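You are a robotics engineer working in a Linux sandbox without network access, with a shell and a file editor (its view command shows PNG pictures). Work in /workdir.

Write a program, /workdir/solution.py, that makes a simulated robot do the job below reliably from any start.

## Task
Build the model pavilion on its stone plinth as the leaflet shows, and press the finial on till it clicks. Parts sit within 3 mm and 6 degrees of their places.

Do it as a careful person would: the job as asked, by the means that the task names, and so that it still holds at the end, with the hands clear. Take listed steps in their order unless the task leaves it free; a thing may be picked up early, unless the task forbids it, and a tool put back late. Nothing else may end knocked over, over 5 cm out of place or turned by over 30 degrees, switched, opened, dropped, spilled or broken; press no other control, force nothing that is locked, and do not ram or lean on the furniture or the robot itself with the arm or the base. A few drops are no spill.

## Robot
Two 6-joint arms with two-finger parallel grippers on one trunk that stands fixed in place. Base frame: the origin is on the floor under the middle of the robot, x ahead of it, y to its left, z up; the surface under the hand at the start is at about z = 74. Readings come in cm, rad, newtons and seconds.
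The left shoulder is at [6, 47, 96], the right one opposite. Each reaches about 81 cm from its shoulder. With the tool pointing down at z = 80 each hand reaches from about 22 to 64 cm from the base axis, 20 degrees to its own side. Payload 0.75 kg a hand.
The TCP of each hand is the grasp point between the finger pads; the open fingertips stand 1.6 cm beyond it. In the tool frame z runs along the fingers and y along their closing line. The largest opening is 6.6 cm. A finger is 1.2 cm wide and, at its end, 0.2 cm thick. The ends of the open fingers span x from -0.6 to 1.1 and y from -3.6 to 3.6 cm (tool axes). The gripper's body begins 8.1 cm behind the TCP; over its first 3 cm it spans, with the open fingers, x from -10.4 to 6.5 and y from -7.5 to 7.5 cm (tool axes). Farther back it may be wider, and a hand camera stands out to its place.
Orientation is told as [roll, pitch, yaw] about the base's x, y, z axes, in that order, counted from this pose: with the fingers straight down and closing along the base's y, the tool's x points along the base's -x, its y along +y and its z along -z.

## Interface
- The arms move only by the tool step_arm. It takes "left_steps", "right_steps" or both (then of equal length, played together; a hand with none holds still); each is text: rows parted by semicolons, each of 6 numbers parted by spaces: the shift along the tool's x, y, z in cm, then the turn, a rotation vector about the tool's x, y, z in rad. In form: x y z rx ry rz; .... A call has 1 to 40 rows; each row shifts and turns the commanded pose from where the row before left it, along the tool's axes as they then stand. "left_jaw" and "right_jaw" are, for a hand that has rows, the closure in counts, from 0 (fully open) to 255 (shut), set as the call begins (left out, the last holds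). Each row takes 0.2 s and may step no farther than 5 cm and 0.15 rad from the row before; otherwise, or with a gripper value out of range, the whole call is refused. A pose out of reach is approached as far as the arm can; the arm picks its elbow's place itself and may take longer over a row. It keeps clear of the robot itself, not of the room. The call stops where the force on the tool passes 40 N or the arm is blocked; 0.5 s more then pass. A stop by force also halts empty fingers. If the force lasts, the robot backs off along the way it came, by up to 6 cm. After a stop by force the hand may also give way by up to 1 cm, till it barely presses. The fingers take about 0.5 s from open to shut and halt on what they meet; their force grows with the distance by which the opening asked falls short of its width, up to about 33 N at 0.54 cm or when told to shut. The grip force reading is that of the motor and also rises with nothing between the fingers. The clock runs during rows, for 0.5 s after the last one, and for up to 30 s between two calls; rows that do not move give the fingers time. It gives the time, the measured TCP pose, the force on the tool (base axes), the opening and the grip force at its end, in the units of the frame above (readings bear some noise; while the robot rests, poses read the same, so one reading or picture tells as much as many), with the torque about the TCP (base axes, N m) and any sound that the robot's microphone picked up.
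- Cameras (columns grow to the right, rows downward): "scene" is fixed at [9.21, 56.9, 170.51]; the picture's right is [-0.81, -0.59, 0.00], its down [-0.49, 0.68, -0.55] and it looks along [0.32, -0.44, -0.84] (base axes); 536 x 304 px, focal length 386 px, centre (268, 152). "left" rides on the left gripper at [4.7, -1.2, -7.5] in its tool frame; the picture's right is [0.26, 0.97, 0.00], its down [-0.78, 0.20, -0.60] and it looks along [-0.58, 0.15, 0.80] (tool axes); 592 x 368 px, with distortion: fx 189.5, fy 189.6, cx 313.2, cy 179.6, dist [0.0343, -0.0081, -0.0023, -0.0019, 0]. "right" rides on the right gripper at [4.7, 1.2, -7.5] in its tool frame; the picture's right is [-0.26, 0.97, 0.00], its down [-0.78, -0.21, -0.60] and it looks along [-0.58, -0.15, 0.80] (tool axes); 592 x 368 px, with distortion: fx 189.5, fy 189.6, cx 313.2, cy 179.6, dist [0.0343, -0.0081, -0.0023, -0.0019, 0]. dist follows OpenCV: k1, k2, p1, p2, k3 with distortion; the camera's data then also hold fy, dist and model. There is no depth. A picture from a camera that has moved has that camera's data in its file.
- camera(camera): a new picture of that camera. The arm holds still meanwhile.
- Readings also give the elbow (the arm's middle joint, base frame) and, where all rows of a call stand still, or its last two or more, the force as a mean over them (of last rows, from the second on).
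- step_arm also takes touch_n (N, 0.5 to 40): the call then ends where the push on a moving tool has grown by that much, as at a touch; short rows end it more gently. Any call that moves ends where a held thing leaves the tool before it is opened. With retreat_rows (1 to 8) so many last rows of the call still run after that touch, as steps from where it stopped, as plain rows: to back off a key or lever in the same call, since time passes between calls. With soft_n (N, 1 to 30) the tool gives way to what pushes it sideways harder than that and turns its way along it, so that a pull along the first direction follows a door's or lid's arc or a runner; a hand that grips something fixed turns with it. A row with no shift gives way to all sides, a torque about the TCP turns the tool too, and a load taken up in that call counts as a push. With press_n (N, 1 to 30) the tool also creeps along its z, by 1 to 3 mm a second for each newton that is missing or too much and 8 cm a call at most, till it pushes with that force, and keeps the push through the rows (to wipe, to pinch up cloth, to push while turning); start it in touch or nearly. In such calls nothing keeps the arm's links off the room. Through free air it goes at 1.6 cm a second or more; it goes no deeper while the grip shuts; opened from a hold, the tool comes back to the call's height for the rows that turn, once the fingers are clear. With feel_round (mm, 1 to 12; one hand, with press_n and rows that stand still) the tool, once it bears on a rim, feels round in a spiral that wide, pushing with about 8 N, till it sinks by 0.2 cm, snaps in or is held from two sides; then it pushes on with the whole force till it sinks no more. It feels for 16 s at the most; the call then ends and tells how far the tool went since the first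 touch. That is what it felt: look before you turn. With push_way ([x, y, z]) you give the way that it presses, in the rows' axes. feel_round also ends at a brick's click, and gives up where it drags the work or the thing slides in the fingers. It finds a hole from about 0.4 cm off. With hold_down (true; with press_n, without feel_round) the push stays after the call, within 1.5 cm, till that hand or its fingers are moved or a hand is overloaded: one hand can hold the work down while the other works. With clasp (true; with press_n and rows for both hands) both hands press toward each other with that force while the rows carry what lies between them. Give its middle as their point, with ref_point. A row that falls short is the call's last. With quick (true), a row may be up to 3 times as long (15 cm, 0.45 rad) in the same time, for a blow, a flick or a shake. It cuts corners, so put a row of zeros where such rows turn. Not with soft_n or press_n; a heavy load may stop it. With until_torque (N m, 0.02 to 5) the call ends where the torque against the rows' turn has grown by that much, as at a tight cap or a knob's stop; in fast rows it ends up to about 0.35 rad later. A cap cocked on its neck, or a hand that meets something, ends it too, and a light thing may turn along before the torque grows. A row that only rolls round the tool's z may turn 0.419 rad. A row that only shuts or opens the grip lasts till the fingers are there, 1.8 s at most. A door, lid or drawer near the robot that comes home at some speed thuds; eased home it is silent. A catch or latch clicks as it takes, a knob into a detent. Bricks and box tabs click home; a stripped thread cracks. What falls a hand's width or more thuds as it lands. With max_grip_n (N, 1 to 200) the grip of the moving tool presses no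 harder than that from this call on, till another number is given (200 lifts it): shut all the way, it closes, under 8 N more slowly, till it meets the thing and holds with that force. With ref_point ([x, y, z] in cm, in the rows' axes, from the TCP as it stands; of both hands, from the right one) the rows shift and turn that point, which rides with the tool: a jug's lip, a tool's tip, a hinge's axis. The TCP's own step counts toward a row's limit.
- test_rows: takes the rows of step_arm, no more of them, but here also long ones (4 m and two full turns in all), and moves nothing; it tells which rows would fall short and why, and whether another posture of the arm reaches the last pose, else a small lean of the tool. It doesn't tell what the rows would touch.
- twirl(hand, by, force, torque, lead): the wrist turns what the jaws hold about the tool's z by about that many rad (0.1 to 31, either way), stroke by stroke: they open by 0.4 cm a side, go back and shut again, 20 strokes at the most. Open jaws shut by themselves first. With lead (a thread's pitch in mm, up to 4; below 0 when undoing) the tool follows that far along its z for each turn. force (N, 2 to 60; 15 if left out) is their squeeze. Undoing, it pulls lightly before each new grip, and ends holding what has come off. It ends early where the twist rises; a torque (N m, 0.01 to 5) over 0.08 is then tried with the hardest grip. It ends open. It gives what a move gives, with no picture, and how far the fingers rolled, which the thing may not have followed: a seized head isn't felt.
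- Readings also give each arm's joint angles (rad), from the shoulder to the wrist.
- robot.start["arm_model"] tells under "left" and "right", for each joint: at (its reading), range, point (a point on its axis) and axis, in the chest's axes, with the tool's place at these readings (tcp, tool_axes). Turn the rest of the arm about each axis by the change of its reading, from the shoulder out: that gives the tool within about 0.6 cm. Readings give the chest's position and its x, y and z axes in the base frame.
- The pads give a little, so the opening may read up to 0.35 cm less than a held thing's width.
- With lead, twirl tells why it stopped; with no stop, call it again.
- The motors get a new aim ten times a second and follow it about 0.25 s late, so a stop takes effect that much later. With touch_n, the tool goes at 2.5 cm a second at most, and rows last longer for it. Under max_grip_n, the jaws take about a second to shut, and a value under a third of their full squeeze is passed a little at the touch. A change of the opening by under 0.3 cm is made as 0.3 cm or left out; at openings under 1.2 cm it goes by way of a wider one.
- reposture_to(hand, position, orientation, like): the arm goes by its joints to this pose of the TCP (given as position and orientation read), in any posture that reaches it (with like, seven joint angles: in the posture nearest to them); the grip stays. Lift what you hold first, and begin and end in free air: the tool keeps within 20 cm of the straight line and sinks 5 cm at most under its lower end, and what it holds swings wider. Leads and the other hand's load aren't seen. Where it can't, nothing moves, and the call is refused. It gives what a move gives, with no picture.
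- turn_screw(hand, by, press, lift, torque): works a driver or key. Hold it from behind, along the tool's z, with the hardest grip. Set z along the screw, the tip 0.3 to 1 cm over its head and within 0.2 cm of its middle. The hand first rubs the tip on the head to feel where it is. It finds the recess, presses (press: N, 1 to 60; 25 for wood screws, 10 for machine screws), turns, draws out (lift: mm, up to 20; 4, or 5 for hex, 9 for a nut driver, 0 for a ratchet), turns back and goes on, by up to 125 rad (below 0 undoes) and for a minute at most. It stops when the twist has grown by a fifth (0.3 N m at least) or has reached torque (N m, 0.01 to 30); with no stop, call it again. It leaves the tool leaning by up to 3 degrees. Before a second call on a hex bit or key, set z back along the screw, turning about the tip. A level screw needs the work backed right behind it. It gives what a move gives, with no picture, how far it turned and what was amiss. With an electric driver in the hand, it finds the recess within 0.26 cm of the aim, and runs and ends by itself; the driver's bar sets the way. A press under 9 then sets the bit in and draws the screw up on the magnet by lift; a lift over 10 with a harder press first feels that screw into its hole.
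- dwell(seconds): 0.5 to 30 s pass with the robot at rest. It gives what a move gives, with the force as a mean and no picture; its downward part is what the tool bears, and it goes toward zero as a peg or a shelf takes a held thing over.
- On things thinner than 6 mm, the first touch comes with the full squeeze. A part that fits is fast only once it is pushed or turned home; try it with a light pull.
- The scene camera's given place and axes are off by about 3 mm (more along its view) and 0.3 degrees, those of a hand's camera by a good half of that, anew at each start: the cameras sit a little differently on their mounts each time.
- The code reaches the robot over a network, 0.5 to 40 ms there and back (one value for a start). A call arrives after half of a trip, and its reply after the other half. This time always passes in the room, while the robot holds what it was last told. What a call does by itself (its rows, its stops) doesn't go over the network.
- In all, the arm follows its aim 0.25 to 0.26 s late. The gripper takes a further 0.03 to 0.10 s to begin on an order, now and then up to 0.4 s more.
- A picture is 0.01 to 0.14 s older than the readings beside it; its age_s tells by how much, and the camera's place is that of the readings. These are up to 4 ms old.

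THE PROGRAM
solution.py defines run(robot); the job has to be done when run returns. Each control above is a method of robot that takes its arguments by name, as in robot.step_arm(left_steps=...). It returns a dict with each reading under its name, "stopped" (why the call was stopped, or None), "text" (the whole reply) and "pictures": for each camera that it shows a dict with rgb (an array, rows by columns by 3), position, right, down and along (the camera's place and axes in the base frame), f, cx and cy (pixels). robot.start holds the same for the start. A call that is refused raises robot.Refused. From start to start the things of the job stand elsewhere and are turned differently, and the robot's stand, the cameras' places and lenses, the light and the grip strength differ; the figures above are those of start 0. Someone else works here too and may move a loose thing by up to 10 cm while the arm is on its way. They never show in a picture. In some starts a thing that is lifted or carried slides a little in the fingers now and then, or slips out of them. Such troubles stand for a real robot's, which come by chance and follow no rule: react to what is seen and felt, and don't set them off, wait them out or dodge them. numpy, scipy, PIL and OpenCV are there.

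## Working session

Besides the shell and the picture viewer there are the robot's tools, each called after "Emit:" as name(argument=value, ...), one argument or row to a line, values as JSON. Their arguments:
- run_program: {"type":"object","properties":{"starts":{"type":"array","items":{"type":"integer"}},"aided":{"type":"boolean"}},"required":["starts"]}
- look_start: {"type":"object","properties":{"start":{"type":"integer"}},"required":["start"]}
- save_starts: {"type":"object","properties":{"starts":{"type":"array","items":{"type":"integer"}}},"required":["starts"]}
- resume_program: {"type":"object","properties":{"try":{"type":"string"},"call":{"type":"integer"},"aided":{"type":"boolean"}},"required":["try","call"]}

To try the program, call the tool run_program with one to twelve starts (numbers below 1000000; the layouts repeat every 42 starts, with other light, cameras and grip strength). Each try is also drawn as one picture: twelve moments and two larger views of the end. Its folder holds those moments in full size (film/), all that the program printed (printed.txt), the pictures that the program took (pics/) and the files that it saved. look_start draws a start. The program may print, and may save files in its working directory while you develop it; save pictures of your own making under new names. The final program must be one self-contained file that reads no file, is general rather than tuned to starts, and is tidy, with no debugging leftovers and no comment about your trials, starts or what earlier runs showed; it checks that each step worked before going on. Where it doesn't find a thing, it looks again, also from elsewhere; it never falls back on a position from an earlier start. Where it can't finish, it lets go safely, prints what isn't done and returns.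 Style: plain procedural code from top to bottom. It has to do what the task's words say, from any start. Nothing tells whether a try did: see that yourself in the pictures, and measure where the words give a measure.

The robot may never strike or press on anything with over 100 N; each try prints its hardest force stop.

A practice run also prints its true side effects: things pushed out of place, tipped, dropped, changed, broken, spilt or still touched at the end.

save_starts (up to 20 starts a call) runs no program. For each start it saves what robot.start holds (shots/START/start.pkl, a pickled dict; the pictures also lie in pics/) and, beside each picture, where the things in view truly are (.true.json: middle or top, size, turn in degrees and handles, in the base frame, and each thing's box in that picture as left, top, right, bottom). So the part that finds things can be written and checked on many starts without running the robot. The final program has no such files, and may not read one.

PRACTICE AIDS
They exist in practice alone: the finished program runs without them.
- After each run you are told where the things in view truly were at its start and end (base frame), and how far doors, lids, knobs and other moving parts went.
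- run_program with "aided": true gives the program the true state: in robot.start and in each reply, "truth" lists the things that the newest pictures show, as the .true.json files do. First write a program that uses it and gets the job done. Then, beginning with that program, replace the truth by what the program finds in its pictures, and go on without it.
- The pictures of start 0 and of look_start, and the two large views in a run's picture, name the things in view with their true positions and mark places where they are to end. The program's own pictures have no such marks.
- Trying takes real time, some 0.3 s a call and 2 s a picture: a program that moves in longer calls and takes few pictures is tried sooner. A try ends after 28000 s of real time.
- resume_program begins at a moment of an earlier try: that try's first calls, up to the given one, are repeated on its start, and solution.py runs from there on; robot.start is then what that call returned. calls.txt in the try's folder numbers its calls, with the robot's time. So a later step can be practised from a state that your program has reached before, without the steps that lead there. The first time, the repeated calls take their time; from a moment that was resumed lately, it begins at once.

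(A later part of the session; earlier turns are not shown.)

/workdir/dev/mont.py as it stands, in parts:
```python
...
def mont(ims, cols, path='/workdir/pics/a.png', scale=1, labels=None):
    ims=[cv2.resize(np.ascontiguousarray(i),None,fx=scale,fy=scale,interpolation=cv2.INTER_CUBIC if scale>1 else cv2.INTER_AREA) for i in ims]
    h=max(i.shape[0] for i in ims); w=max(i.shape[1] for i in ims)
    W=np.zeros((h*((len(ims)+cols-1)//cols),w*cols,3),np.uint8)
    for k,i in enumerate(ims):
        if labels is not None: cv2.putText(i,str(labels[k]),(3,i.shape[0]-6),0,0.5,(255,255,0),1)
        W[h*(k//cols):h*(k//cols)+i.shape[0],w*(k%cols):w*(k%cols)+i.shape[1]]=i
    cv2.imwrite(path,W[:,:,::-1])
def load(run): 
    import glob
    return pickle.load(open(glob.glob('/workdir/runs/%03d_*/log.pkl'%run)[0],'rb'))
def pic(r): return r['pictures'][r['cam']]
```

```bash
cd /workdir && cat dev/m1.py dev/m2.py dev/cal0.py dev/mont.py dev/base0.py dev/exp_common.py
```

```text
from lab import *
L=load(11)+load(6)
V=lambda *tags:[oldview(r) for r in L if r['tag'] in tags]
ims=[]
def rack(a,b,h): return shape([prism('tan',square(a,b),0,h)])
def col(r,h,pr,ph,tr,H): return shape([prism('red',circle(r),0,h),turned('tan',[(h,pr),(ph,pr),(H,tr)])])
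def rail(a,b,h): return shape([prism('red',square(a,b),0,h)])
cols=[{'shape':col(.78,10.2,.4,11.2,.25,11.5),'pose':place_at(x,y,74.5,0)} for x,y in [(32.5,28.8),(32.9,23.2),(26.9,28.4),(27.3,22.8)]]
rails=[{'shape':rail(4.2,.3,4.2),'pose':place_at(x,y,75,4)} for x,y in [(31.2,8.8),(30.8,13.3),(30.5,17.8)]]
v=V('col','rail')
R=measure(v,rack,dict(a=5.5,b=12.5,h=2),[place_at(30.5,18.7,74,4)],cols+rails,sd=1,slack=(1,1,.01,.001,.001,.05)); ims+=[overlay(v[i],R,R+cols+rails) for i in (0,16)]
T=measure(v,col,dict(r=.78,h=10.2,pr=.4,ph=11.2,tr=.25,H=11.5),[c['pose'] for c in cols],R+rails); ims+=[overlay(v[i],T,R+T+rails,at=np.array([[32.5,28.8,85]])) for i in (1,3)]
T=measure(v,rail,dict(a=4.2,b=.3,h=4.2),[c['pose'] for c in rails],R+cols); ims+=[overlay(v[i],T,R+T+cols) for i in (9,11)]
def beam(l,w,h,n,d,r): return shape([prism('green',square(l,w),0,d),prism('green',square(5.5-n,w),0,h)]+[prism('green',square((l-5.5-n)/2,w)+[s*(l+5.5+n)/2,0],0,h) for s in (1,-1)],[rim('green',circle(r,16)+[s*5.5,0],z,f) for s in (1,-1) for z,f in ((d,1),(0,-1))])
v=V('beam','beam0'); T=measure(v,beam,dict(l=7.6,w=.8,h=1.4,n=.85,d=.7,r=.45),[place_at(36.2,38.4,74,-43)]); ims+=[overlay(v[i],T) for i in (1,)]
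def table(r,R,h,H): return shape([prism('stone',circle(r),0,h),prism('stone',circle(R),h,H)])
v=V('table'); T=measure(v,table,dict(r=1,R=1.9,h=3,H=3.9),[place_at(61.7,19.3,74,0)]); ims+=[overlay(v[i],T) for i in (1,3)]
mont(ims,3)
from lab import *
L=load(11)+load(6)
V=lambda *tags:[oldview(r) for r in L if r['tag'] in tags]
ims=[]
def eaves(e,z0,lift,top,zt):
    t=np.linspace(-1,1,25); line=np.c_[np.full(25,e),e*t,z0+lift*np.abs(t)**3]
    rows=[]
    for k in range(4):
        T=spin(Z,k*QUARTER); P=carry(T,line)
        for a,b in zip(P,P[1:]): rows+=edge_samples(a,b,Z,T[:3,0],RIM,'yellow',0.05)[:1]
    return rows
def big(e,z0,lift,c,cb,H,r):
    col=prism('green',square(c),cb,H)
    body=solid('yellow',np.r_[at_height(square(e),z0),at_height(square(e),z0-.05),at_height(square(2.6),3.2)])
    return shape([col,body],[rim('green',square(r),H),eaves(e,z0,lift,0,0)],col['edges'][col['edges'][:,2]>cb+0.1])
v=V('big'); T=measure(v,big,dict(e=8.6,z0=1.2,lift=.6,c=2.6,cb=4.1,H=5.2,r=2.15),[place_at(44.9,-33.4,74,2)]); ims+=[overlay(v[i],T) for i in (1,3,5)]
def small(e,z0,lift,c,h,pr,H):
    col=prism('green',circle(c),3,h); peg=turned('tan',[(h,pr),(H-.18,pr),(H,pr-.13)])
    body=solid('yellow',np.r_[at_height(square(e),z0),at_height(square(e),z0-.05),at_height(square(.8),3.0)])
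    return shape([col,body,peg],[eaves(e,z0,lift,0,0)],shape([col,peg])['edges'][shape([col,peg])['edges'][:,2]>3.5])
v=V('small'); T=measure(v,small,dict(e=5,z0=1.2,lift=.4,c=1.1,h=4.4,pr=.35,H=5.4),[place_at(24.5,-34.1,74,11)]); ims+=[overlay(v[i],T) for i in (1,3,5)]
def lan(a,H,r): return shape([prism('red',square(a),0,H)],[rim('red',square(r),H)])
v=V('lantern'); T=measure(v,lan,dict(a=2.1,H=3.8,r=1.75),[place_at(22.8,-44.3,74,4)]); ims+=[overlay(v[i],T) for i in (1,)]
def fin(r0,r1,z1,z2,z3,r3,r4,z4,H): return shape([turned('yellow',[(0,r0),(z1,r1),(z2,r1),(z3,r3)]),turned('yellow',[(z3,r3),(z4-.15,r4),(z4+.15,r4),(H,.05)])],[rim('yellow',circle(.36,12),0,-1)])
v=V('finial')[:8]; T=measure(v,fin,dict(r0=.8,r1=1.15,z1=.5,z2=1.3,z3=2,r3=.4,r4=.65,z4=2.6,H=3.5),[place_at(40.1,-55.9,75.15,-44)@spin(Y,QUARTER)@shift([0,0,-1.75])],slack=(.3,.3,.1,.1,.1,.2),its=9); ims+=[overlay(v[i],T) for i in range(5)]
print(T[0]['pose'])
mont(ims,4)
import sys; sys.path.insert(0,'/workdir/dev')
from base0 import *
from mont import *
from scipy.optimize import least_squares
from scipy.ndimage import map_coordinates
np.set_printoptions(linewidth=200,suppress=True,precision=3)
def campose(p):
    R=np.c_[p['right'],p['down'],p['along']]; u,_,v=np.linalg.svd(R)
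    return np.array(p['position'],float),u@v
def proj(p,c,R,X):
    Y=(X-c)@R; z=np.maximum(Y[:,2],0.5); x=Y[:,0]/z; y=Y[:,1]/z
    k1,k2,p1,p2,_=p.get('dist',np.zeros(5)); r=np.minimum(x*x+y*y,4); g=1+k1*r+k2*r*r
    return np.c_[p['f']*(x*g+2*p1*x*y+p2*(r+2*x*x))+p['cx']-.5,p.get('fy',p['f'])*(y*g+p1*(r+2*y*y)+2*p2*x*y)+p['cy']-.5]
def plinth(a=5.6,r=0.9,rc=0.9,sw=0.4,sl=4.3,h=8.2):
    P=[];N=[];G=[]
    def seg(a,b,n,g):
        a=np.array(a,float);b=np.array(b,float)
        for t in np.linspace(0.05,0.95,16): P.append(a+t*(b-a));N.append(n);G.append(g)
    for s in (1,-1):
        seg((s*h,-h),(s*h,h),(s,0),0); seg((-h,s*h),(h,s*h),(0,s),0)
        for t in (1,-1):
            seg((s*a+t*sw,-sl),(s*a+t*sw,sl),(-t,0),1)
        seg((-sl,a+s*sw),(sl,a+s*sw),(0,-s),1)
    for c,rr,g in [((0,0),rc,2)]+[((s*a,t*a),r,3) for s in (1,-1) for t in (1,-1)]:
        for t in np.arange(16)*np.pi/8:
            n=np.array([np.cos(t),np.sin(t)]); P.append(c+rr*n);N.append(-n);G.append(g)
    return np.c_[P,np.zeros(len(P))],np.c_[N,np.zeros(len(P))],np.array(G)
def fingermask(L,cam):
    m=np.percentile([pic(r)['rgb'][...,0] for r in L if r['cam']==cam and r['tag']=='cal'],85,axis=0)
    return cv2.dilate((m<85).astype(np.uint8),np.ones((9,9)))
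def fit(p,X,N,mask,c=None,R=None,ranges=(25,25,16,10,5,3,2)):
    if c is None: c,R=campose(p)
    g=(400*(p['rgb'].astype(np.float32)/255)**2.2)[...,1:].mean(2)
    for rg in ranges:
        u=proj(p,c,R,X); T=np.cross(N,[0,0,1]); t=proj(p,c,R,X+0.01*T)-u; n=np.c_[t[:,1],-t[:,0]]; n/=np.linalg.norm(n,axis=1)[:,None]
        n*=np.sign(((proj(p,c,R,X+0.01*N)-u)*n).sum(1))[:,None]
        s=np.arange(-rg-1,rg+1.01,0.5); U=u[:,None]+n[:,None]*s[None,:,None]
        v=map_coordinates(g,[U[...,1],U[...,0]],order=1,mode='nearest'); d=v[:,:-4]-v[:,4:]
        bad=map_coordinates(mask,[U[...,1],U[...,0]],order=0,cval=1)[:,2:-2]>0; d[bad]=0
        k=np.clip(d.argmax(1),1,d.shape[1]-2); i=np.arange(len(k)); a,b,e=d[i,k-1],d[i,k],d[i,k+1]
        off=s[k+2]+0.25*(a-e)/np.minimum(a-2*b+e,-1e-3)
        ok=(b>15)&(b>=a)&(b>=e)&~bad[:,d.shape[1]//2]; m=u+n*off[:,None]
        def res(x): return ((proj(p,c+x[:3],Rot.from_rotvec(x[3:]).as_matrix()@R,X[ok])-m[ok])*n[ok]).sum(1)
        x=least_squares(lambda x:np.r_[res(x),x*np.array([1,1,1,20,20,20])*rg*0.3],np.zeros(6),loss='cauchy',f_scale=rg/5).x
        e=res(x); c=c+x[:3]; R=Rot.from_rotvec(x[3:]).as_matrix()@R
    sc=((proj(p,c,R,X+0.01*N)-proj(p,c,R,X))*n).sum(1)*100
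    return c,R,e,ok,-e/sc[ok]
if __name__=='__main__':
    L=load(7); P,N,G=plinth(); W=Rz(np.radians(55)); o=np.array([38.4,-8.47,76.4])
    M={h:fingermask(L,h) for h in ('left','right')}
    out=[];acc=[];E=np.full((len(L),len(P)),np.nan)
    g=np.arange(-10,10,0.025)+0.0125; GX,GY=np.meshgrid(g,g); Q=np.c_[GX.ravel(),GY.ravel(),0*GX.ravel()]@W.T+o
    for i,r in enumerate(L):
        p=pic(r); c,R,e,ok,ee=fit(p,P@W.T+o,N@W.T,M[r['cam']]); good=(abs(e)<0.7).sum()
        out.append((c,R,good,np.median(abs(e))))
        if good>130: E[i,ok]=ee
        if good>170 and r['tag']=='cal' and len(acc)<25:
            u=proj(p,c,R,Q).astype(np.float32).reshape(800,800,2); acc.append(cv2.remap(p['rgb'],u,None,cv2.INTER_CUBIC))
    print([(int(o[2]),round(float(o[3]),2)) for o in out[45:]])
    for k in range(4): print(k,np.nanmedian(E[:,G==k]))
    print(np.nanmedian(E[:,:160].reshape(len(L),10,16),axis=(0,2)))
    pickle.dump(out,open('dev/cal7.pkl','wb'))
    mont([np.median(acc,0).astype(np.uint8)],1,scale=0.75)
import numpy as np, cv2, pickle
def mont(ims, cols, path='/workdir/pics/a.png', scale=1, labels=None):
    ims=[cv2.resize(np.ascontiguousarray(i),None,fx=scale,fy=scale,interpolation=cv2.INTER_CUBIC if scale>1 else cv2.INTER_AREA) for i in ims]
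    h=max(i.shape[0] for i in ims); w=max(i.shape[1] for i in ims)
    W=np.zeros((h*((len(ims)+cols-1)//cols),w*cols,3),np.uint8)
    for k,i in enumerate(ims):
        if labels is not None: cv2.putText(i,str(labels[k]),(3,i.shape[0]-6),0,0.5,(255,255,0),1)
        W[h*(k//cols):h*(k//cols)+i.shape[0],w*(k%cols):w*(k%cols)+i.shape[1]]=i
    cv2.imwrite(path,W[:,:,::-1])
def load(run): 
    import glob
    return pickle.load(open(glob.glob('/workdir/runs/%03d_*/log.pkl'%run)[0],'rb'))
def pic(r): return r['pictures'][r['cam']]
import numpy as np, cv2, pickle
from scipy.spatial.transform import Rotation as Rot
DOWN = np.diag([-1.0, 1.0, -1.0])
def pose(r, hand):
    return np.array(r[hand+'_position'], float), Rot.from_euler('xyz', r[hand+'_orientation']).as_matrix() @ DOWN
def ori(yaw=0, pitch=0, roll=0):
    return Rot.from_euler('xyz', np.radians([roll, pitch, yaw])).as_matrix() @ DOWN
def rows_between(p0, R0, p1, R1, step=3.0, turn=0.12, still=0):
    rv = Rot.from_matrix(R0.T @ R1).as_rotvec()
    n = int(max(1, np.ceil(np.linalg.norm(p1-p0)/step), np.ceil(np.linalg.norm(rv)/turn)))
    out = []
    for i in range(n):
        R = R0 @ Rot.from_rotvec(rv*i/n).as_matrix()
        out.append(np.r_[R.T @ (p1-p0)/n, rv/n])
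    return out + [np.zeros(6)]*still
def txt(rows):
    return '; '.join(' '.join('%.5f' % v for v in r) for r in rows)
LOG = []
def ray(pic, uv):
    K = np.array([[pic['f'],0,pic['cx']],[0,pic.get('fy',pic['f']),pic['cy']],[0,0,1]])
    n = cv2.undistortPoints(np.array(uv,float).reshape(-1,1,2), K, np.array(pic.get('dist',np.zeros(5)),float)).reshape(-1,2)
    return n[:,:1]*pic['right']+n[:,1:]*pic['down']+pic['along']
def hit(pic, uv, z):
    d = ray(pic, uv); return pic['position'] + d*((z-pic['position'][2])/d[:,2:])
SHOULDER = {'left': np.array([6.,47,96]), 'right': np.array([6.,-47,96])}
L1, L2, L3, KNEE = 30.585, 30.0, 19.975, 0.19595
def Rz(a): c,s=np.cos(a),np.sin(a); return np.array([[c,-s,0],[s,c,0],[0,0,1.]])
def Ry(a): c,s=np.cos(a),np.sin(a); return np.array([[c,0,s],[0,1.,0],[-s,0,c]])
def Rx(a): c,s=np.cos(a),np.sin(a); return np.array([[1.,0,0],[0,c,-s],[0,s,c]])
def fk(hand,q):
    A=Rz(q[0]); B=A@Ry(q[1]+q[2]); R=B@Rz(q[3])@Ry(q[4])@Rz(q[5])
    return SHOULDER[hand]+L1*(A@Ry(q[1]+KNEE))[:,2]+L2*B[:,2]+L3*R[:,2], R
def ik(hand,p,R):
    w=p-L3*R[:,2]-SHOULDER[hand]; d=np.linalg.norm(w)
    if d>L1+L2-0.5: return None
    az=np.arctan2(w[1],w[0]); bend=np.arccos((d*d-L1*L1-L2*L2)/(2*L1*L2))
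    up=np.arctan2(np.hypot(w[0],w[1]),w[2])-np.arctan2(L2*np.sin(bend),L1+L2*np.cos(bend))
    M=(Rz(az)@Ry(up+bend)).T@R
    return np.array([az,up-KNEE,bend+KNEE,np.arctan2(M[1,2],M[0,2]),np.arccos(M[2,2]),np.arctan2(M[2,1],-M[2,0])])
def joints(r,hand):
    q=np.array(r[hand+'_joint angles'])[[0,1,3,4,5,6]]
    return q*([-1,1,1,-1,1,-1] if hand=='left' else 1)
def rows_of(poses):
    return [np.r_[R0.T@(p1-p0),Rot.from_matrix(R0.T@R1).as_rotvec()] for (p0,R0),(p1,R1) in zip(poses,poses[1:])]
CMD = {}
LAST = {}
CAMP = {'left': np.array([4.7,-1.2,-7.5]), 'right': np.array([4.7,1.2,-7.5])}
def notes(r):
    return [l for l in r['text'].split('\n') if not l.startswith(('left_','right_','chest','time_s','stops so','left joints allow','right joints allow'))]
def go(robot, hand, p, R, still=1, step=3.0, quiet=True, line=False, **kw):
    p = np.array(p, float)
    q0, q1 = ik(hand,*CMD[hand]), ik(hand,p,R)
    if q1 is None or abs(q1[5])>3 or q1[4]>2.15 or q1[1]>1.2:
        print('unreachable', p.round(1)); return None
    if line: rows = rows_between(*CMD[hand], p, R, step=step)
    else:
      for n in range(1,39):
        rows = rows_of([fk(hand,q0+(q1-q0)*i/n) for i in range(n+1)])
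        if max(np.linalg.norm(r[:3]) for r in rows)<step and max(np.linalg.norm(r[3:]) for r in rows)<0.14 and np.abs(q1-q0).max()/n<0.16: break
    rows += [np.zeros(6)]*still
    if 'jaw' in kw: kw[hand+'_jaw'] = kw.pop('jaw')
    r = robot.step_arm(**{hand+'_steps': txt(rows)}, **kw)
    q, Q = pose(r, hand)
    CMD[hand] = (p, R)
    if notes(r) or r['stopped'] or np.linalg.norm(q-p)>4:
        print(notes(r), r['stopped']); quiet=False
        if r['stopped'] or np.linalg.norm(q-p)>4: CMD[hand]=(q,Q)
    if not quiet: print(hand, 'aim', p.round(2), 'err', (q-p).round(2), np.degrees(Rot.from_matrix(Q@R.T).as_rotvec()).round(2), 'F', r[hand+'_ft_force'], 'w', r[hand+'_width'], 't', r['time_s'])
    LAST.clear(); LAST.update(r)
    return r
def snap(robot, cam, tag=''):
    r = robot.camera(camera=cam)
    r = dict(r); r['tag'] = tag; r['cam'] = cam; r['read']=dict(LAST); r['cmd']=dict(CMD)
    LOG.append(r)
    return r
def dump():
    pickle.dump(LOG, open('log.pkl','wb'))
```

View /workdir/start0/pics/000_scene.png

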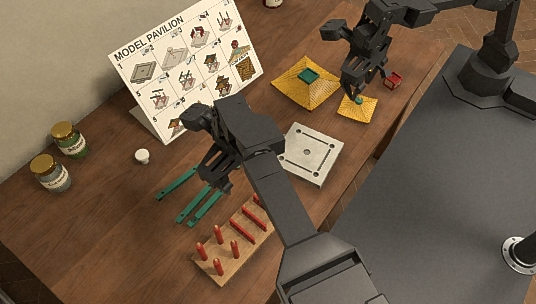

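```bash
cd /workdir && ls pics runs/011_start14 runs/006_start14 && python3 -c "
import sys; sys.path.insert(0,'dev')
from mont import *
import collections
for k in (5,6,7,11):
    L=load(k); print(k,[(i,r['tag'],r['cam']) for i,r in enumerate(L) if i==0 or L[i-1]['tag']!=r['tag'] or L[i-1]['cam']!=r['cam']][:60], len(L))
"; cat shots/14/pics/*scene.true.json | head -c 2500; cat dev/stats1.py
```

```text
pics:
a.png
b.png
c.png
m0.png
m1.png

runs/006_start14:
calls.txt
film
film.png
log.pkl
pics
printed.txt
solution.py

runs/011_start14:
calls.txt
film
film.png
fric.pkl
log.pkl
pics
printed.txt
solution.py
5 [(0, 'leaf', 'right'), (12, 'plinth', 'right'), (16, 'big', 'right'), (20, 'small', 'right'), (24, 'lantern', 'right'), (28, 'finial', 'right'), (32, 'col', 'left'), (36, 'rail', 'left'), (40, 'beam0', 'left'), (44, 'beam180', 'left'), (48, 'table', 'left'), (52, '', 'scene')] 53
6 [(0, 'leaf', 'right'), (8, 'plinth', 'right'), (13, 'big', 'right'), (18, 'small', 'right'), (23, 'lantern', 'right'), (28, 'finial', 'right'), (33, 'col', 'left'), (37, 'rail', 'left'), (41, 'beam0', 'left'), (45, 'beam180', 'left'), (49, 'table', 'left'), (53, '', 'scene')] 54
7 [(0, 'j0', 'right'), (8, 'j1', 'right'), (16, 'j2', 'right'), (24, 'j3', 'right'), (32, 'j4', 'right'), (40, 'j5', 'right'), (48, 'cal', 'right'), (88, 'cal', 'left')] 128
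11 [(0, 'jaw', 'left'), (1, 'jaw', 'right'), (2, 'jaw', 'left'), (3, 'jaw', 'right'), (4, 'jaw', 'left'), (5, 'jaw', 'right'), (6, 'jaw', 'left'), (7, 'jaw', 'right'), (8, 'grip', 'left'), (14, 'big', 'right'), (22, 'small', 'right'), (30, 'lantern', 'right'), (38, 'finial', 'right'), (46, 'col', 'left'), (54, 'rail', 'left'), (62, 'beam', 'left'), (70, 'table', 'left')] 78
{"time_s": 0.0, "things": [{"name": "stone plinth", "centre": [39.3, -9.1, 75.2], "size": [16.4, 18.6, 2.4], "yaw": 55.0, "tilt": 0, "foot_top_z": [74.0, 76.4], "box": [227, 102, 288, 146]}, {"name": "pavilion column", "centre": [32.5, 28.8, 80.2], "size": [1.6, 1.6, 11.5], "yaw": -86.0, "tilt": 0, "foot_top_z": [74.5, 86.0], "box": [277, 198, 284, 219]}, {"name": "pavilion column", "centre": [32.9, 23.2, 80.2], "size": [1.6, 1.6, 11.5], "yaw": -86.0, "tilt": 0, "foot_top_z": [74.5, 86.0], "box": [275, 180, 281, 201]}, {"name": "pavilion column", "centre": [26.9, 28.4, 80.2], "size": [1.6, 1.6, 11.5], "yaw": -86.0, "tilt": 0, "foot_top_z": [74.5, 86.0], "box": [296, 196, 305, 216]}, {"name": "pavilion column", "centre": [27.3, 22.8, 80.2], "size": [1.6, 1.6, 11.5], "yaw": -86.0, "tilt": 0, "foot_top_z": [74.5, 86.0], "box": [293, 178, 301, 199]}, {"name": "pavilion railing", "centre": [30.5, 17.8, 77.1], "size": [8.4, 0.6, 4.2], "yaw": 4.0, "tilt": 0, "foot_top_z": [75.0, 79.2], "box": [270, 174, 299, 184]}, {"name": "pavilion railing", "centre": [30.8, 13.3, 77.1], "size": [8.4, 0.6, 4.2], "yaw": 4.0, "tilt": 0, "foot_top_z": [75.0, 79.2], "box": [268, 161, 296, 172]}, {"name": "pavilion railing", "centre": [31.2, 8.8, 77.1], "size": [8.4, 0.6, 4.2], "yaw": 4.0, "tilt": 0, "foot_top_z": [75.0, 79.2], "box": [276, 150, 294, 159]}, {"name": "model table", "centre": [61.7, 19.3, 75.9], "size": [3.8, 3.8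, 3.9], "yaw": 143.0, "tilt": 0, "foot_top_z": [74.0, 77.9], "box": [172, 181, 186, 196]}, {"name": "pavilion beam", "centre": [36.2, 38.4, 74.7], "size": [15.2, 1.6, 1.4], "yaw": -43.0, "tilt": 0, "foot_top_z": [74.0, 75.4], "box": [246, 231, 293, 272]}, {"name": "pavilion beam", "centre": [39.9, 13.7, 74.7], "size": [15.2, 1.6, 1.4], "yaw": -96.0, "tilt": 0, "foot_top_z": [74.0, 75.4], "box": [248, 163, 256, 196]}, {"name": "pavilion beam", "centre": [46.4, 22.1, 74.7], "size": [15.2, 1.6, 1.4], "yaw": -108.0, "tilt": 180, "foot_top_z": [74.0, 75.4], "box": [220, 176, 242, 223]}, {"name": "pavilion beam", "centre": [55.6, 19.7, 74.7], "size": [15.2, 1.6, 1.4], "yaw": -84.0, "tilt": 180, "foot_top_z": [74.0, 75.4], "box": [197, 170, 205, 217]}, {"name": "large pavilion roof", "centre": [44.9, -33.4, 76.6], "size": [17.6, 17.6, 5.2], "yaw": -88.0, "tilt": 0, "foot_top_z": [74.0, 79.2], "box": [215, 53, 260, 89]}, {"name": "pavilion lantern", "centre": [22.8, -44.3, 75.9], "size": [4.2, 4.2, 3.8], "yaw": 4.0, "tilt": 0, "foot_top_z": [74.0, 77.8], "box": [286, from cal0 import *
S=[pickle.load(open('/workdir/shots/%d/start.pkl'%s,'rb')) for s in range(40)]
M={h:cv2.dilate((np.percentile([d['pictures'][h]['rgb'][...,0] for d in S],70,axis=0)<75).astype(np.uint8),np.ones((7,7))) for h in ('left','right')}
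M['scene']=np.zeros((304,536),np.uint8)
k=2.5
gx,gy=np.meshgrid(np.arange(20,85,1/k),np.arange(-45,40,1/k)); Q=np.c_[gx.ravel(),gy.ravel(),np.full(gx.size,76.4)]
def templ(yaw):
    t=(np.arange(4*53)-105.5)/4/k; X,Y=np.meshgrid(t,t); c,s=np.cos(yaw),np.sin(yaw); x=c*X+s*Y;y=-s*X+c*Y
    v=((abs(x)<8.2)&(abs(y)<8.2))*1.0
    dark=(np.hypot(abs(x)-5.5,abs(y)-5.5)<.83)|((abs(abs(x)-5.5)<.35)&(abs(y)<4.25))|((abs(y-5.5)<.35)&(abs(x)<4.25))|(np.hypot(x,y)<1)
    v[dark]=-2
    return cv2.GaussianBlur(cv2.resize(v.astype(np.float32),(53,53),interpolation=cv2.INTER_AREA),(0,0),0.7)
Y=np.radians(np.arange(0,360,5)); T=[templ(y) for y in Y]
out=[]
for s,d in enumerate(S):
    best=(0,)
    for cam,p in d['pictures'].items():
        u=proj(p,*campose(p),Q).astype(np.float32).reshape(gx.shape+(2,))
        g=cv2.remap(p['rgb'][...,2].astype(np.float32),u,None,cv2.INTER_LINEAR,borderValue=50)+np.random.normal(0,3,gx.shape).astype(np.float32)
        for y,t in zip(Y,T):
            _,v,_,l=cv2.minMaxLoc(cv2.matchTemplate(g,t,cv2.TM_CCOEFF_NORMED))
            if v>best[0]: best=(v,cam,20+(l[0]+26)/k,-45+(l[1]+26)/k,np.degrees(y))
    x,y=best[2:4]; out.append(best)
    print('%d: %.2f %s (%.0f,%.0f) yaw %.0f L %.0f R %.0f'%(s,best[0],best[1][0],x,y,best[4],np.hypot(x-6,y-47),np.hypot(x-6,y+47)),end=' | ' if s%3<2 else '\n')
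pickle.dump(out,open('plinths.pkl','wb'))
```

```bash
cd /workdir && python3 -c "
import sys; sys.path.insert(0,'dev')
from mont import *
L=load(11)
mont([pic(L[i])['rgb'] for i in (0,3,8,9,10,11,12,13)],2,'/workdir/pics/a.png')
L=load(6)
mont([pic(L[i])['rgb'] for i in range(8)],2,'/workdir/pics/b.png')
"
```

```text
(no output)
```

View /workdir/pics/a.png

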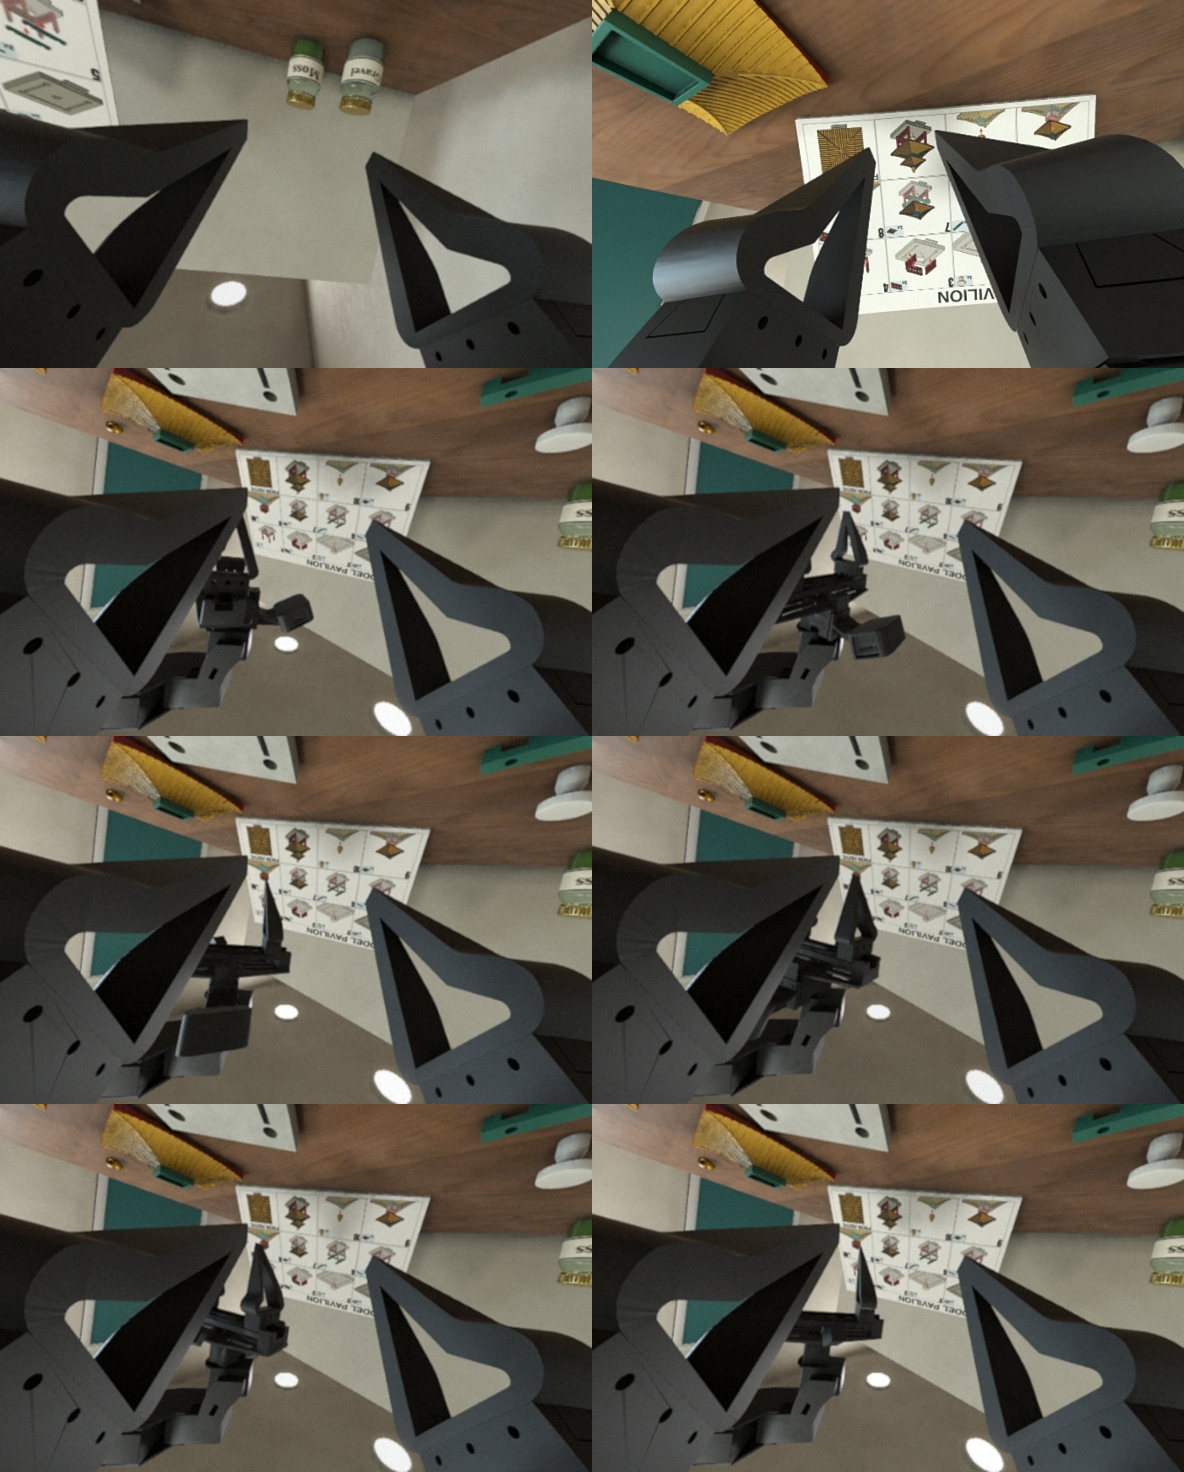

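View /workdir/pics/b.png

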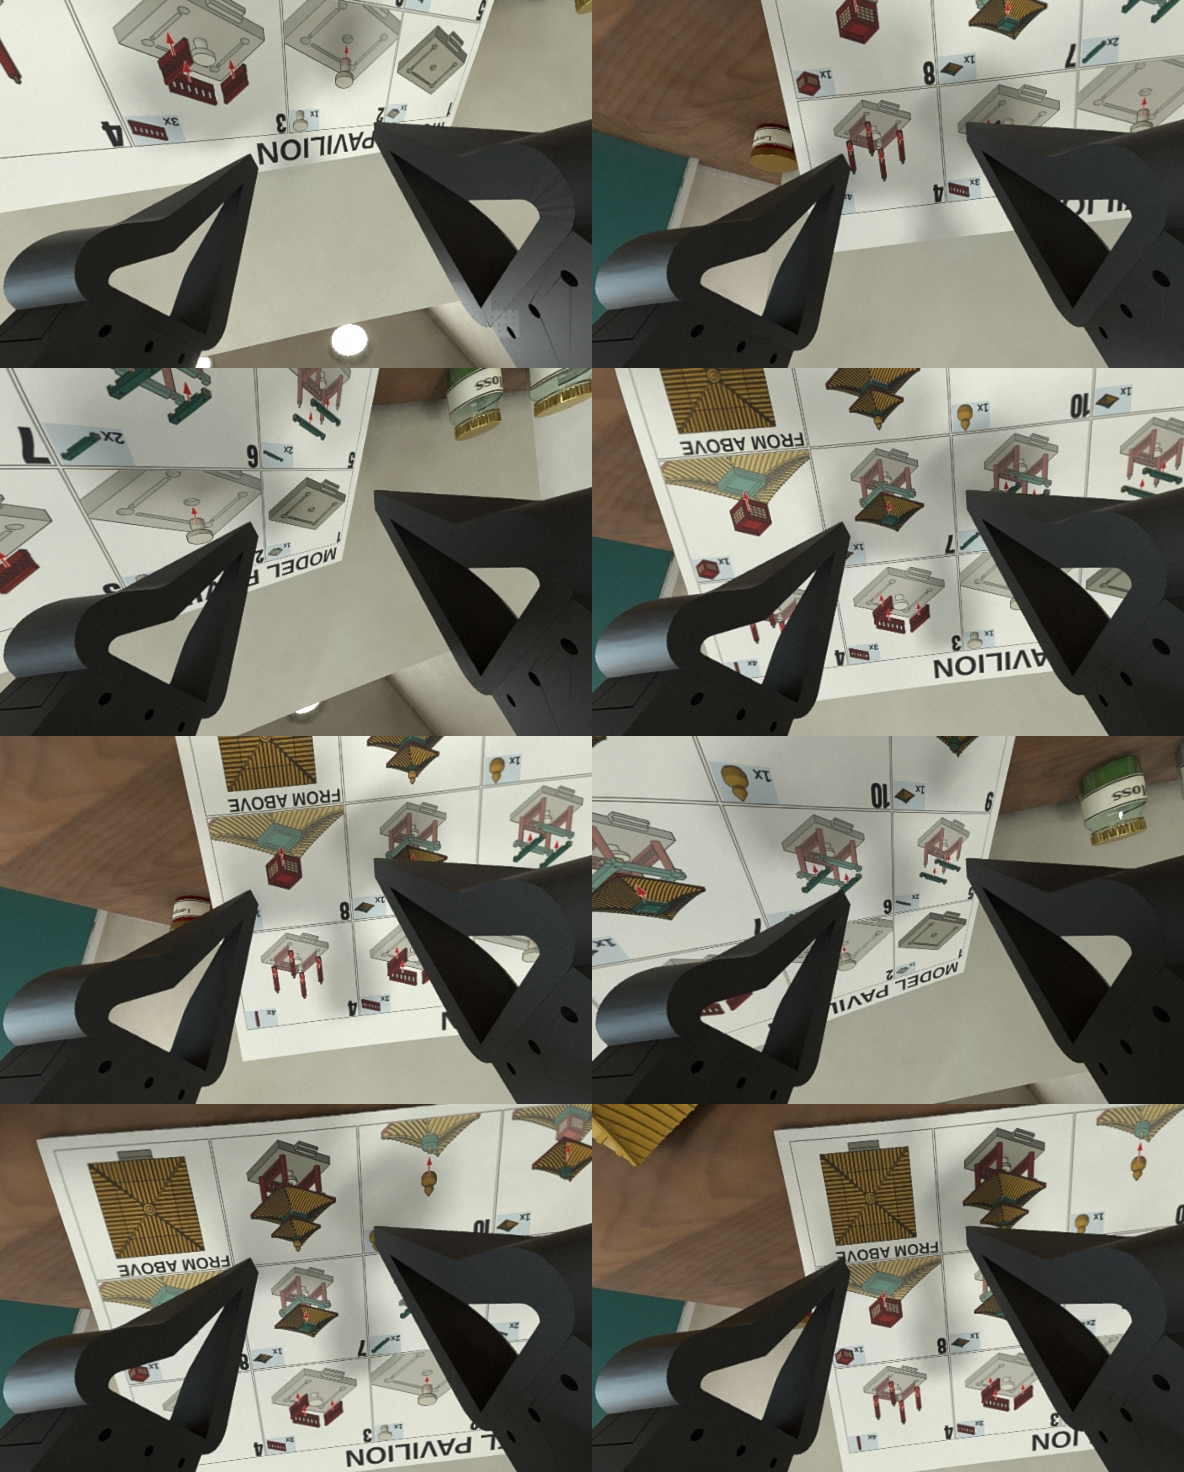

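```bash
cd /workdir && python3 -c "
import sys; sys.path.insert(0,'dev')
from mont import *
ks=[3,7,11,13,18,19,22,26,29,31,35,38]
mont([pickle.load(open('shots/%d/start.pkl'%s,'rb'))['pictures']['scene']['rgb'] for s in ks],3,'/workdir/pics/a.png',labels=ks)
L=load(11)
print([(r['cam'],r['read'][r['cam']+'_width']) for r in L[:14]])
g=lambda im:(255*(im/255.)**0.6).astype(np.uint8)
mont([g(pic(L[i])['rgb'][90:240,200:430]) for i in (1,3,5,7)],2,'/workdir/pics/b.png',scale=3)
print({k:v for k,v in pic(L[1]).items() if k!='rgb'}); print(L[1]['read'])
"
```

```text
[('left', 6.6), ('right', 6.6), ('left', 3.5), ('right', 3.5), ('left', 1.39), ('right', 1.39), ('left', 0.0), ('right', 0.0), ('left', 6.6), ('left', 6.6), ('left', 6.6), ('left', 6.6), ('left', 6.6), ('left', 6.6)]
{'position': array([ 42.3 , -12.4 ,  94.38]), 'right': array([0.3775, 0.9215, 0.0909]), 'down': array([ 0.3626, -0.2375,  0.9012]), 'along': array([ 0.852 , -0.3072, -0.4239]), 'f': 189.5, 'cx': 313.2, 'cy': 179.6, 'fy': 189.6, 'dist': array([ 0.0343, -0.0081, -0.0023, -0.0019,  0.    ]), 'model': 'radial', 'age_s': 0.034}
{'stopped': None, 'text': "time_s: 153.1\nleft_position: [54.71, 30.09, 94.95]\nleft_orientation: [-0.004, -1.042, 0.0]\nleft_ft_force: [-5.2, 2.7, 1.2]\nleft_mean force: [-5.38, 2.33, 2.11]\nleft_torque: [0.08, -0.04, 0.03]\nleft_width: 6.6\nleft_grasp_force: 0.1\nleft_joint angles: [0.49, 0.222, 0.0, 2.032, -1.787, 0.426, 2.07]\nleft_elbow: [16.91, 41.09, 124.01]\nright_position: [49.66, -15.01, 90.09]\nright_orientation: [-0.035, -0.498, -0.147]\nright_ft_force: [7.0, 6.4, -2.0]\nright_mean force: [6.76, 6.71, -2.16]\nright_torque: [0.12, 0.02, 0.13]\nright_width: 6.6\nright_grasp_force: 0.0\nright_joint angles: [0.78, 0.538, 0.0, 1.41, -0.508, 0.972, 1.18]\nright_elbow: [20.58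, -32.61, 118.69]\nright joints allow a turn about the tool's z of: [1.745, -4.189]\nchest position: [-0.01, -0.0, 95.99]\nchest axes: [[1.0, 0.0, 0.0], [0.0, 1.0, 0.0], [0.0, 0.0, 1.0]]", 'time_s': 153.1, 'left_position': [54.71, 30.09, 94.95], 'left_orientation': [-0.004, -1.042, 0.0], 'left_ft_force': [-5.2, 2.7, 1.2], 'left_mean force': [-5.38, 2.33, 2.11], 'left_torque': [0.08, -0.04, 0.03], 'left_width': 6.6, 'left_grasp_force': 0.1, 'left_joint angles': [0.49, 0.222, 0.0, 2.032, -1.787, 0.426, 2.07], 'left_elbow': [16.91, 41.09, 124.01], 'right_position': [49.66, -15.01, 90.09], 'right_orientation': [-0.035, -0.498, -0.147], 'right_ft_force': [7.0, 6.4, -2.0], 'right_mean force': [6.76, 6.71, -2.16], 'right_torque': [0.12, 0.02, 0.13], 'right_width': 6.6, 'right_grasp_force': 0.0, 'right_joint angles': [0.78, 0.538, 0.0, 1.41, -0.508, 0.972, 1.18], 'right_elbow': [20.58, -32.61, 118.69], "right joints allow a turn about the tool's z of": [1.745, -4.189], 'chest position': [-0.01, -0.0, 95.99], 'chest axes': [[1.0, 0.0, 0.0], [0.0, 1.0, 0.0], [0.0, 0.0, 1.0]], 'truth': [{'name': 'stone plinth', 'centre': [39.3, -9.1, 75.2], 'size': [16.4, 18.6, 2.4], 'yaw': 55.0, 'tilt': 0, 'foot_top_z': [74.0, 76.4]}, {'name': 'pavilion column', 'centre': [32.5, 28.8, 80.2], 'size': [1.6, 1.6, 11.5], 'yaw': -86.0, 'tilt': 0, 'foot_top_z': [74.5, 86.0]}, {'name': 'pavilion column', 'centre': [32.9, 23.2, 80.2], 'size': [1.6, 1.6, 11.5], 'yaw': -86.0, 'tilt': 0, 'foot_top_z': [74.5, 86.0]}, {'name': 'pavilion column', 'centre': [26.9, 28.4, 80.2], 'size': [1.6, 1.6, 11.5], 'yaw': -86.0, 'tilt': 0, 'foot_top_z': [74.5, 86.0]}, {'name': 'pavilion column', 'centre': [27.3, 22.8, 80.2], 'size': [1.6, 1.6, 11.5], 'yaw': -86.0, 'tilt': 0, 'foot_top_z': [74.5, 86.0]}, {'name': 'pavilion railing',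 'centre': [30.5, 17.8, 77.1], 'size': [8.4, 0.6, 4.2], 'yaw': 4.0, 'tilt': 0, 'foot_top_z': [75.0, 79.2]}, {'name': 'pavilion railing', 'centre': [30.8, 13.3, 77.1], 'size': [8.4, 0.6, 4.2], 'yaw': 4.0, 'tilt': 0, 'foot_top_z': [75.0, 79.2]}, {'name': 'pavilion railing', 'centre': [31.2, 8.8, 77.1], 'size': [8.4, 0.6, 4.2], 'yaw': 4.0, 'tilt': 0, 'foot_top_z': [75.0, 79.2]}, {'name': 'model table', 'centre': [61.7, 19.3, 75.9], 'size': [3.8, 3.8, 3.9], 'yaw': 143.0, 'tilt': 0, 'foot_top_z': [74.0, 77.9]}, {'name': 'pavilion beam', 'centre': [36.2, 38.4, 74.7], 'size': [15.2, 1.6, 1.4], 'yaw': -43.0, 'tilt': 0, 'foot_top_z': [74.0, 75.4]}, {'name': 'pavilion beam', 'centre': [39.9, 13.7, 74.7], 'size': [15.2, 1.6, 1.4], 'yaw': -96.0, 'tilt': 0, 'foot_top_z': [74.0, 75.4]}, {'name': 'pavilion beam', 'centre': [46.4, 22.1, 74.7], 'size': [15.2, 1.6, 1.4], 'yaw': -108.0, 'tilt': 180, 'foot_top_z': [74.0, 75.4]}, {'name': 'pavilion beam', 'centre': [55.6, 19.7, 74.7], 'size': [15.2, 1.6, 1.4], 'yaw': -84.0, 'tilt': 180, 'foot_top_z': [74.0, 75.4]}, {'name': 'large pavilion roof', 'centre': [44.9, -33.4, 76.6], 'size': [17.6, 17.6, 5.2], 'yaw': -88.0, 'tilt': 0, 'foot_top_z': [74.0, 79.2]}, {'name': 'pavilion lantern', 'centre': [22.8, -44.3, 75.9], 'size': [4.2, 4.2, 3.8], 'yaw': 4.0, 'tilt': 0, 'foot_top_z': [74.0, 77.8]}, {'name': 'small pavilion roof', 'centre': [24.5, -34.1, 76.7], 'size': [10.4, 10.4, 5.4], 'yaw': -79.0, 'tilt': 0, 'foot_top_z': [74.0, 79.4]}], 'pictures': {}}
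```

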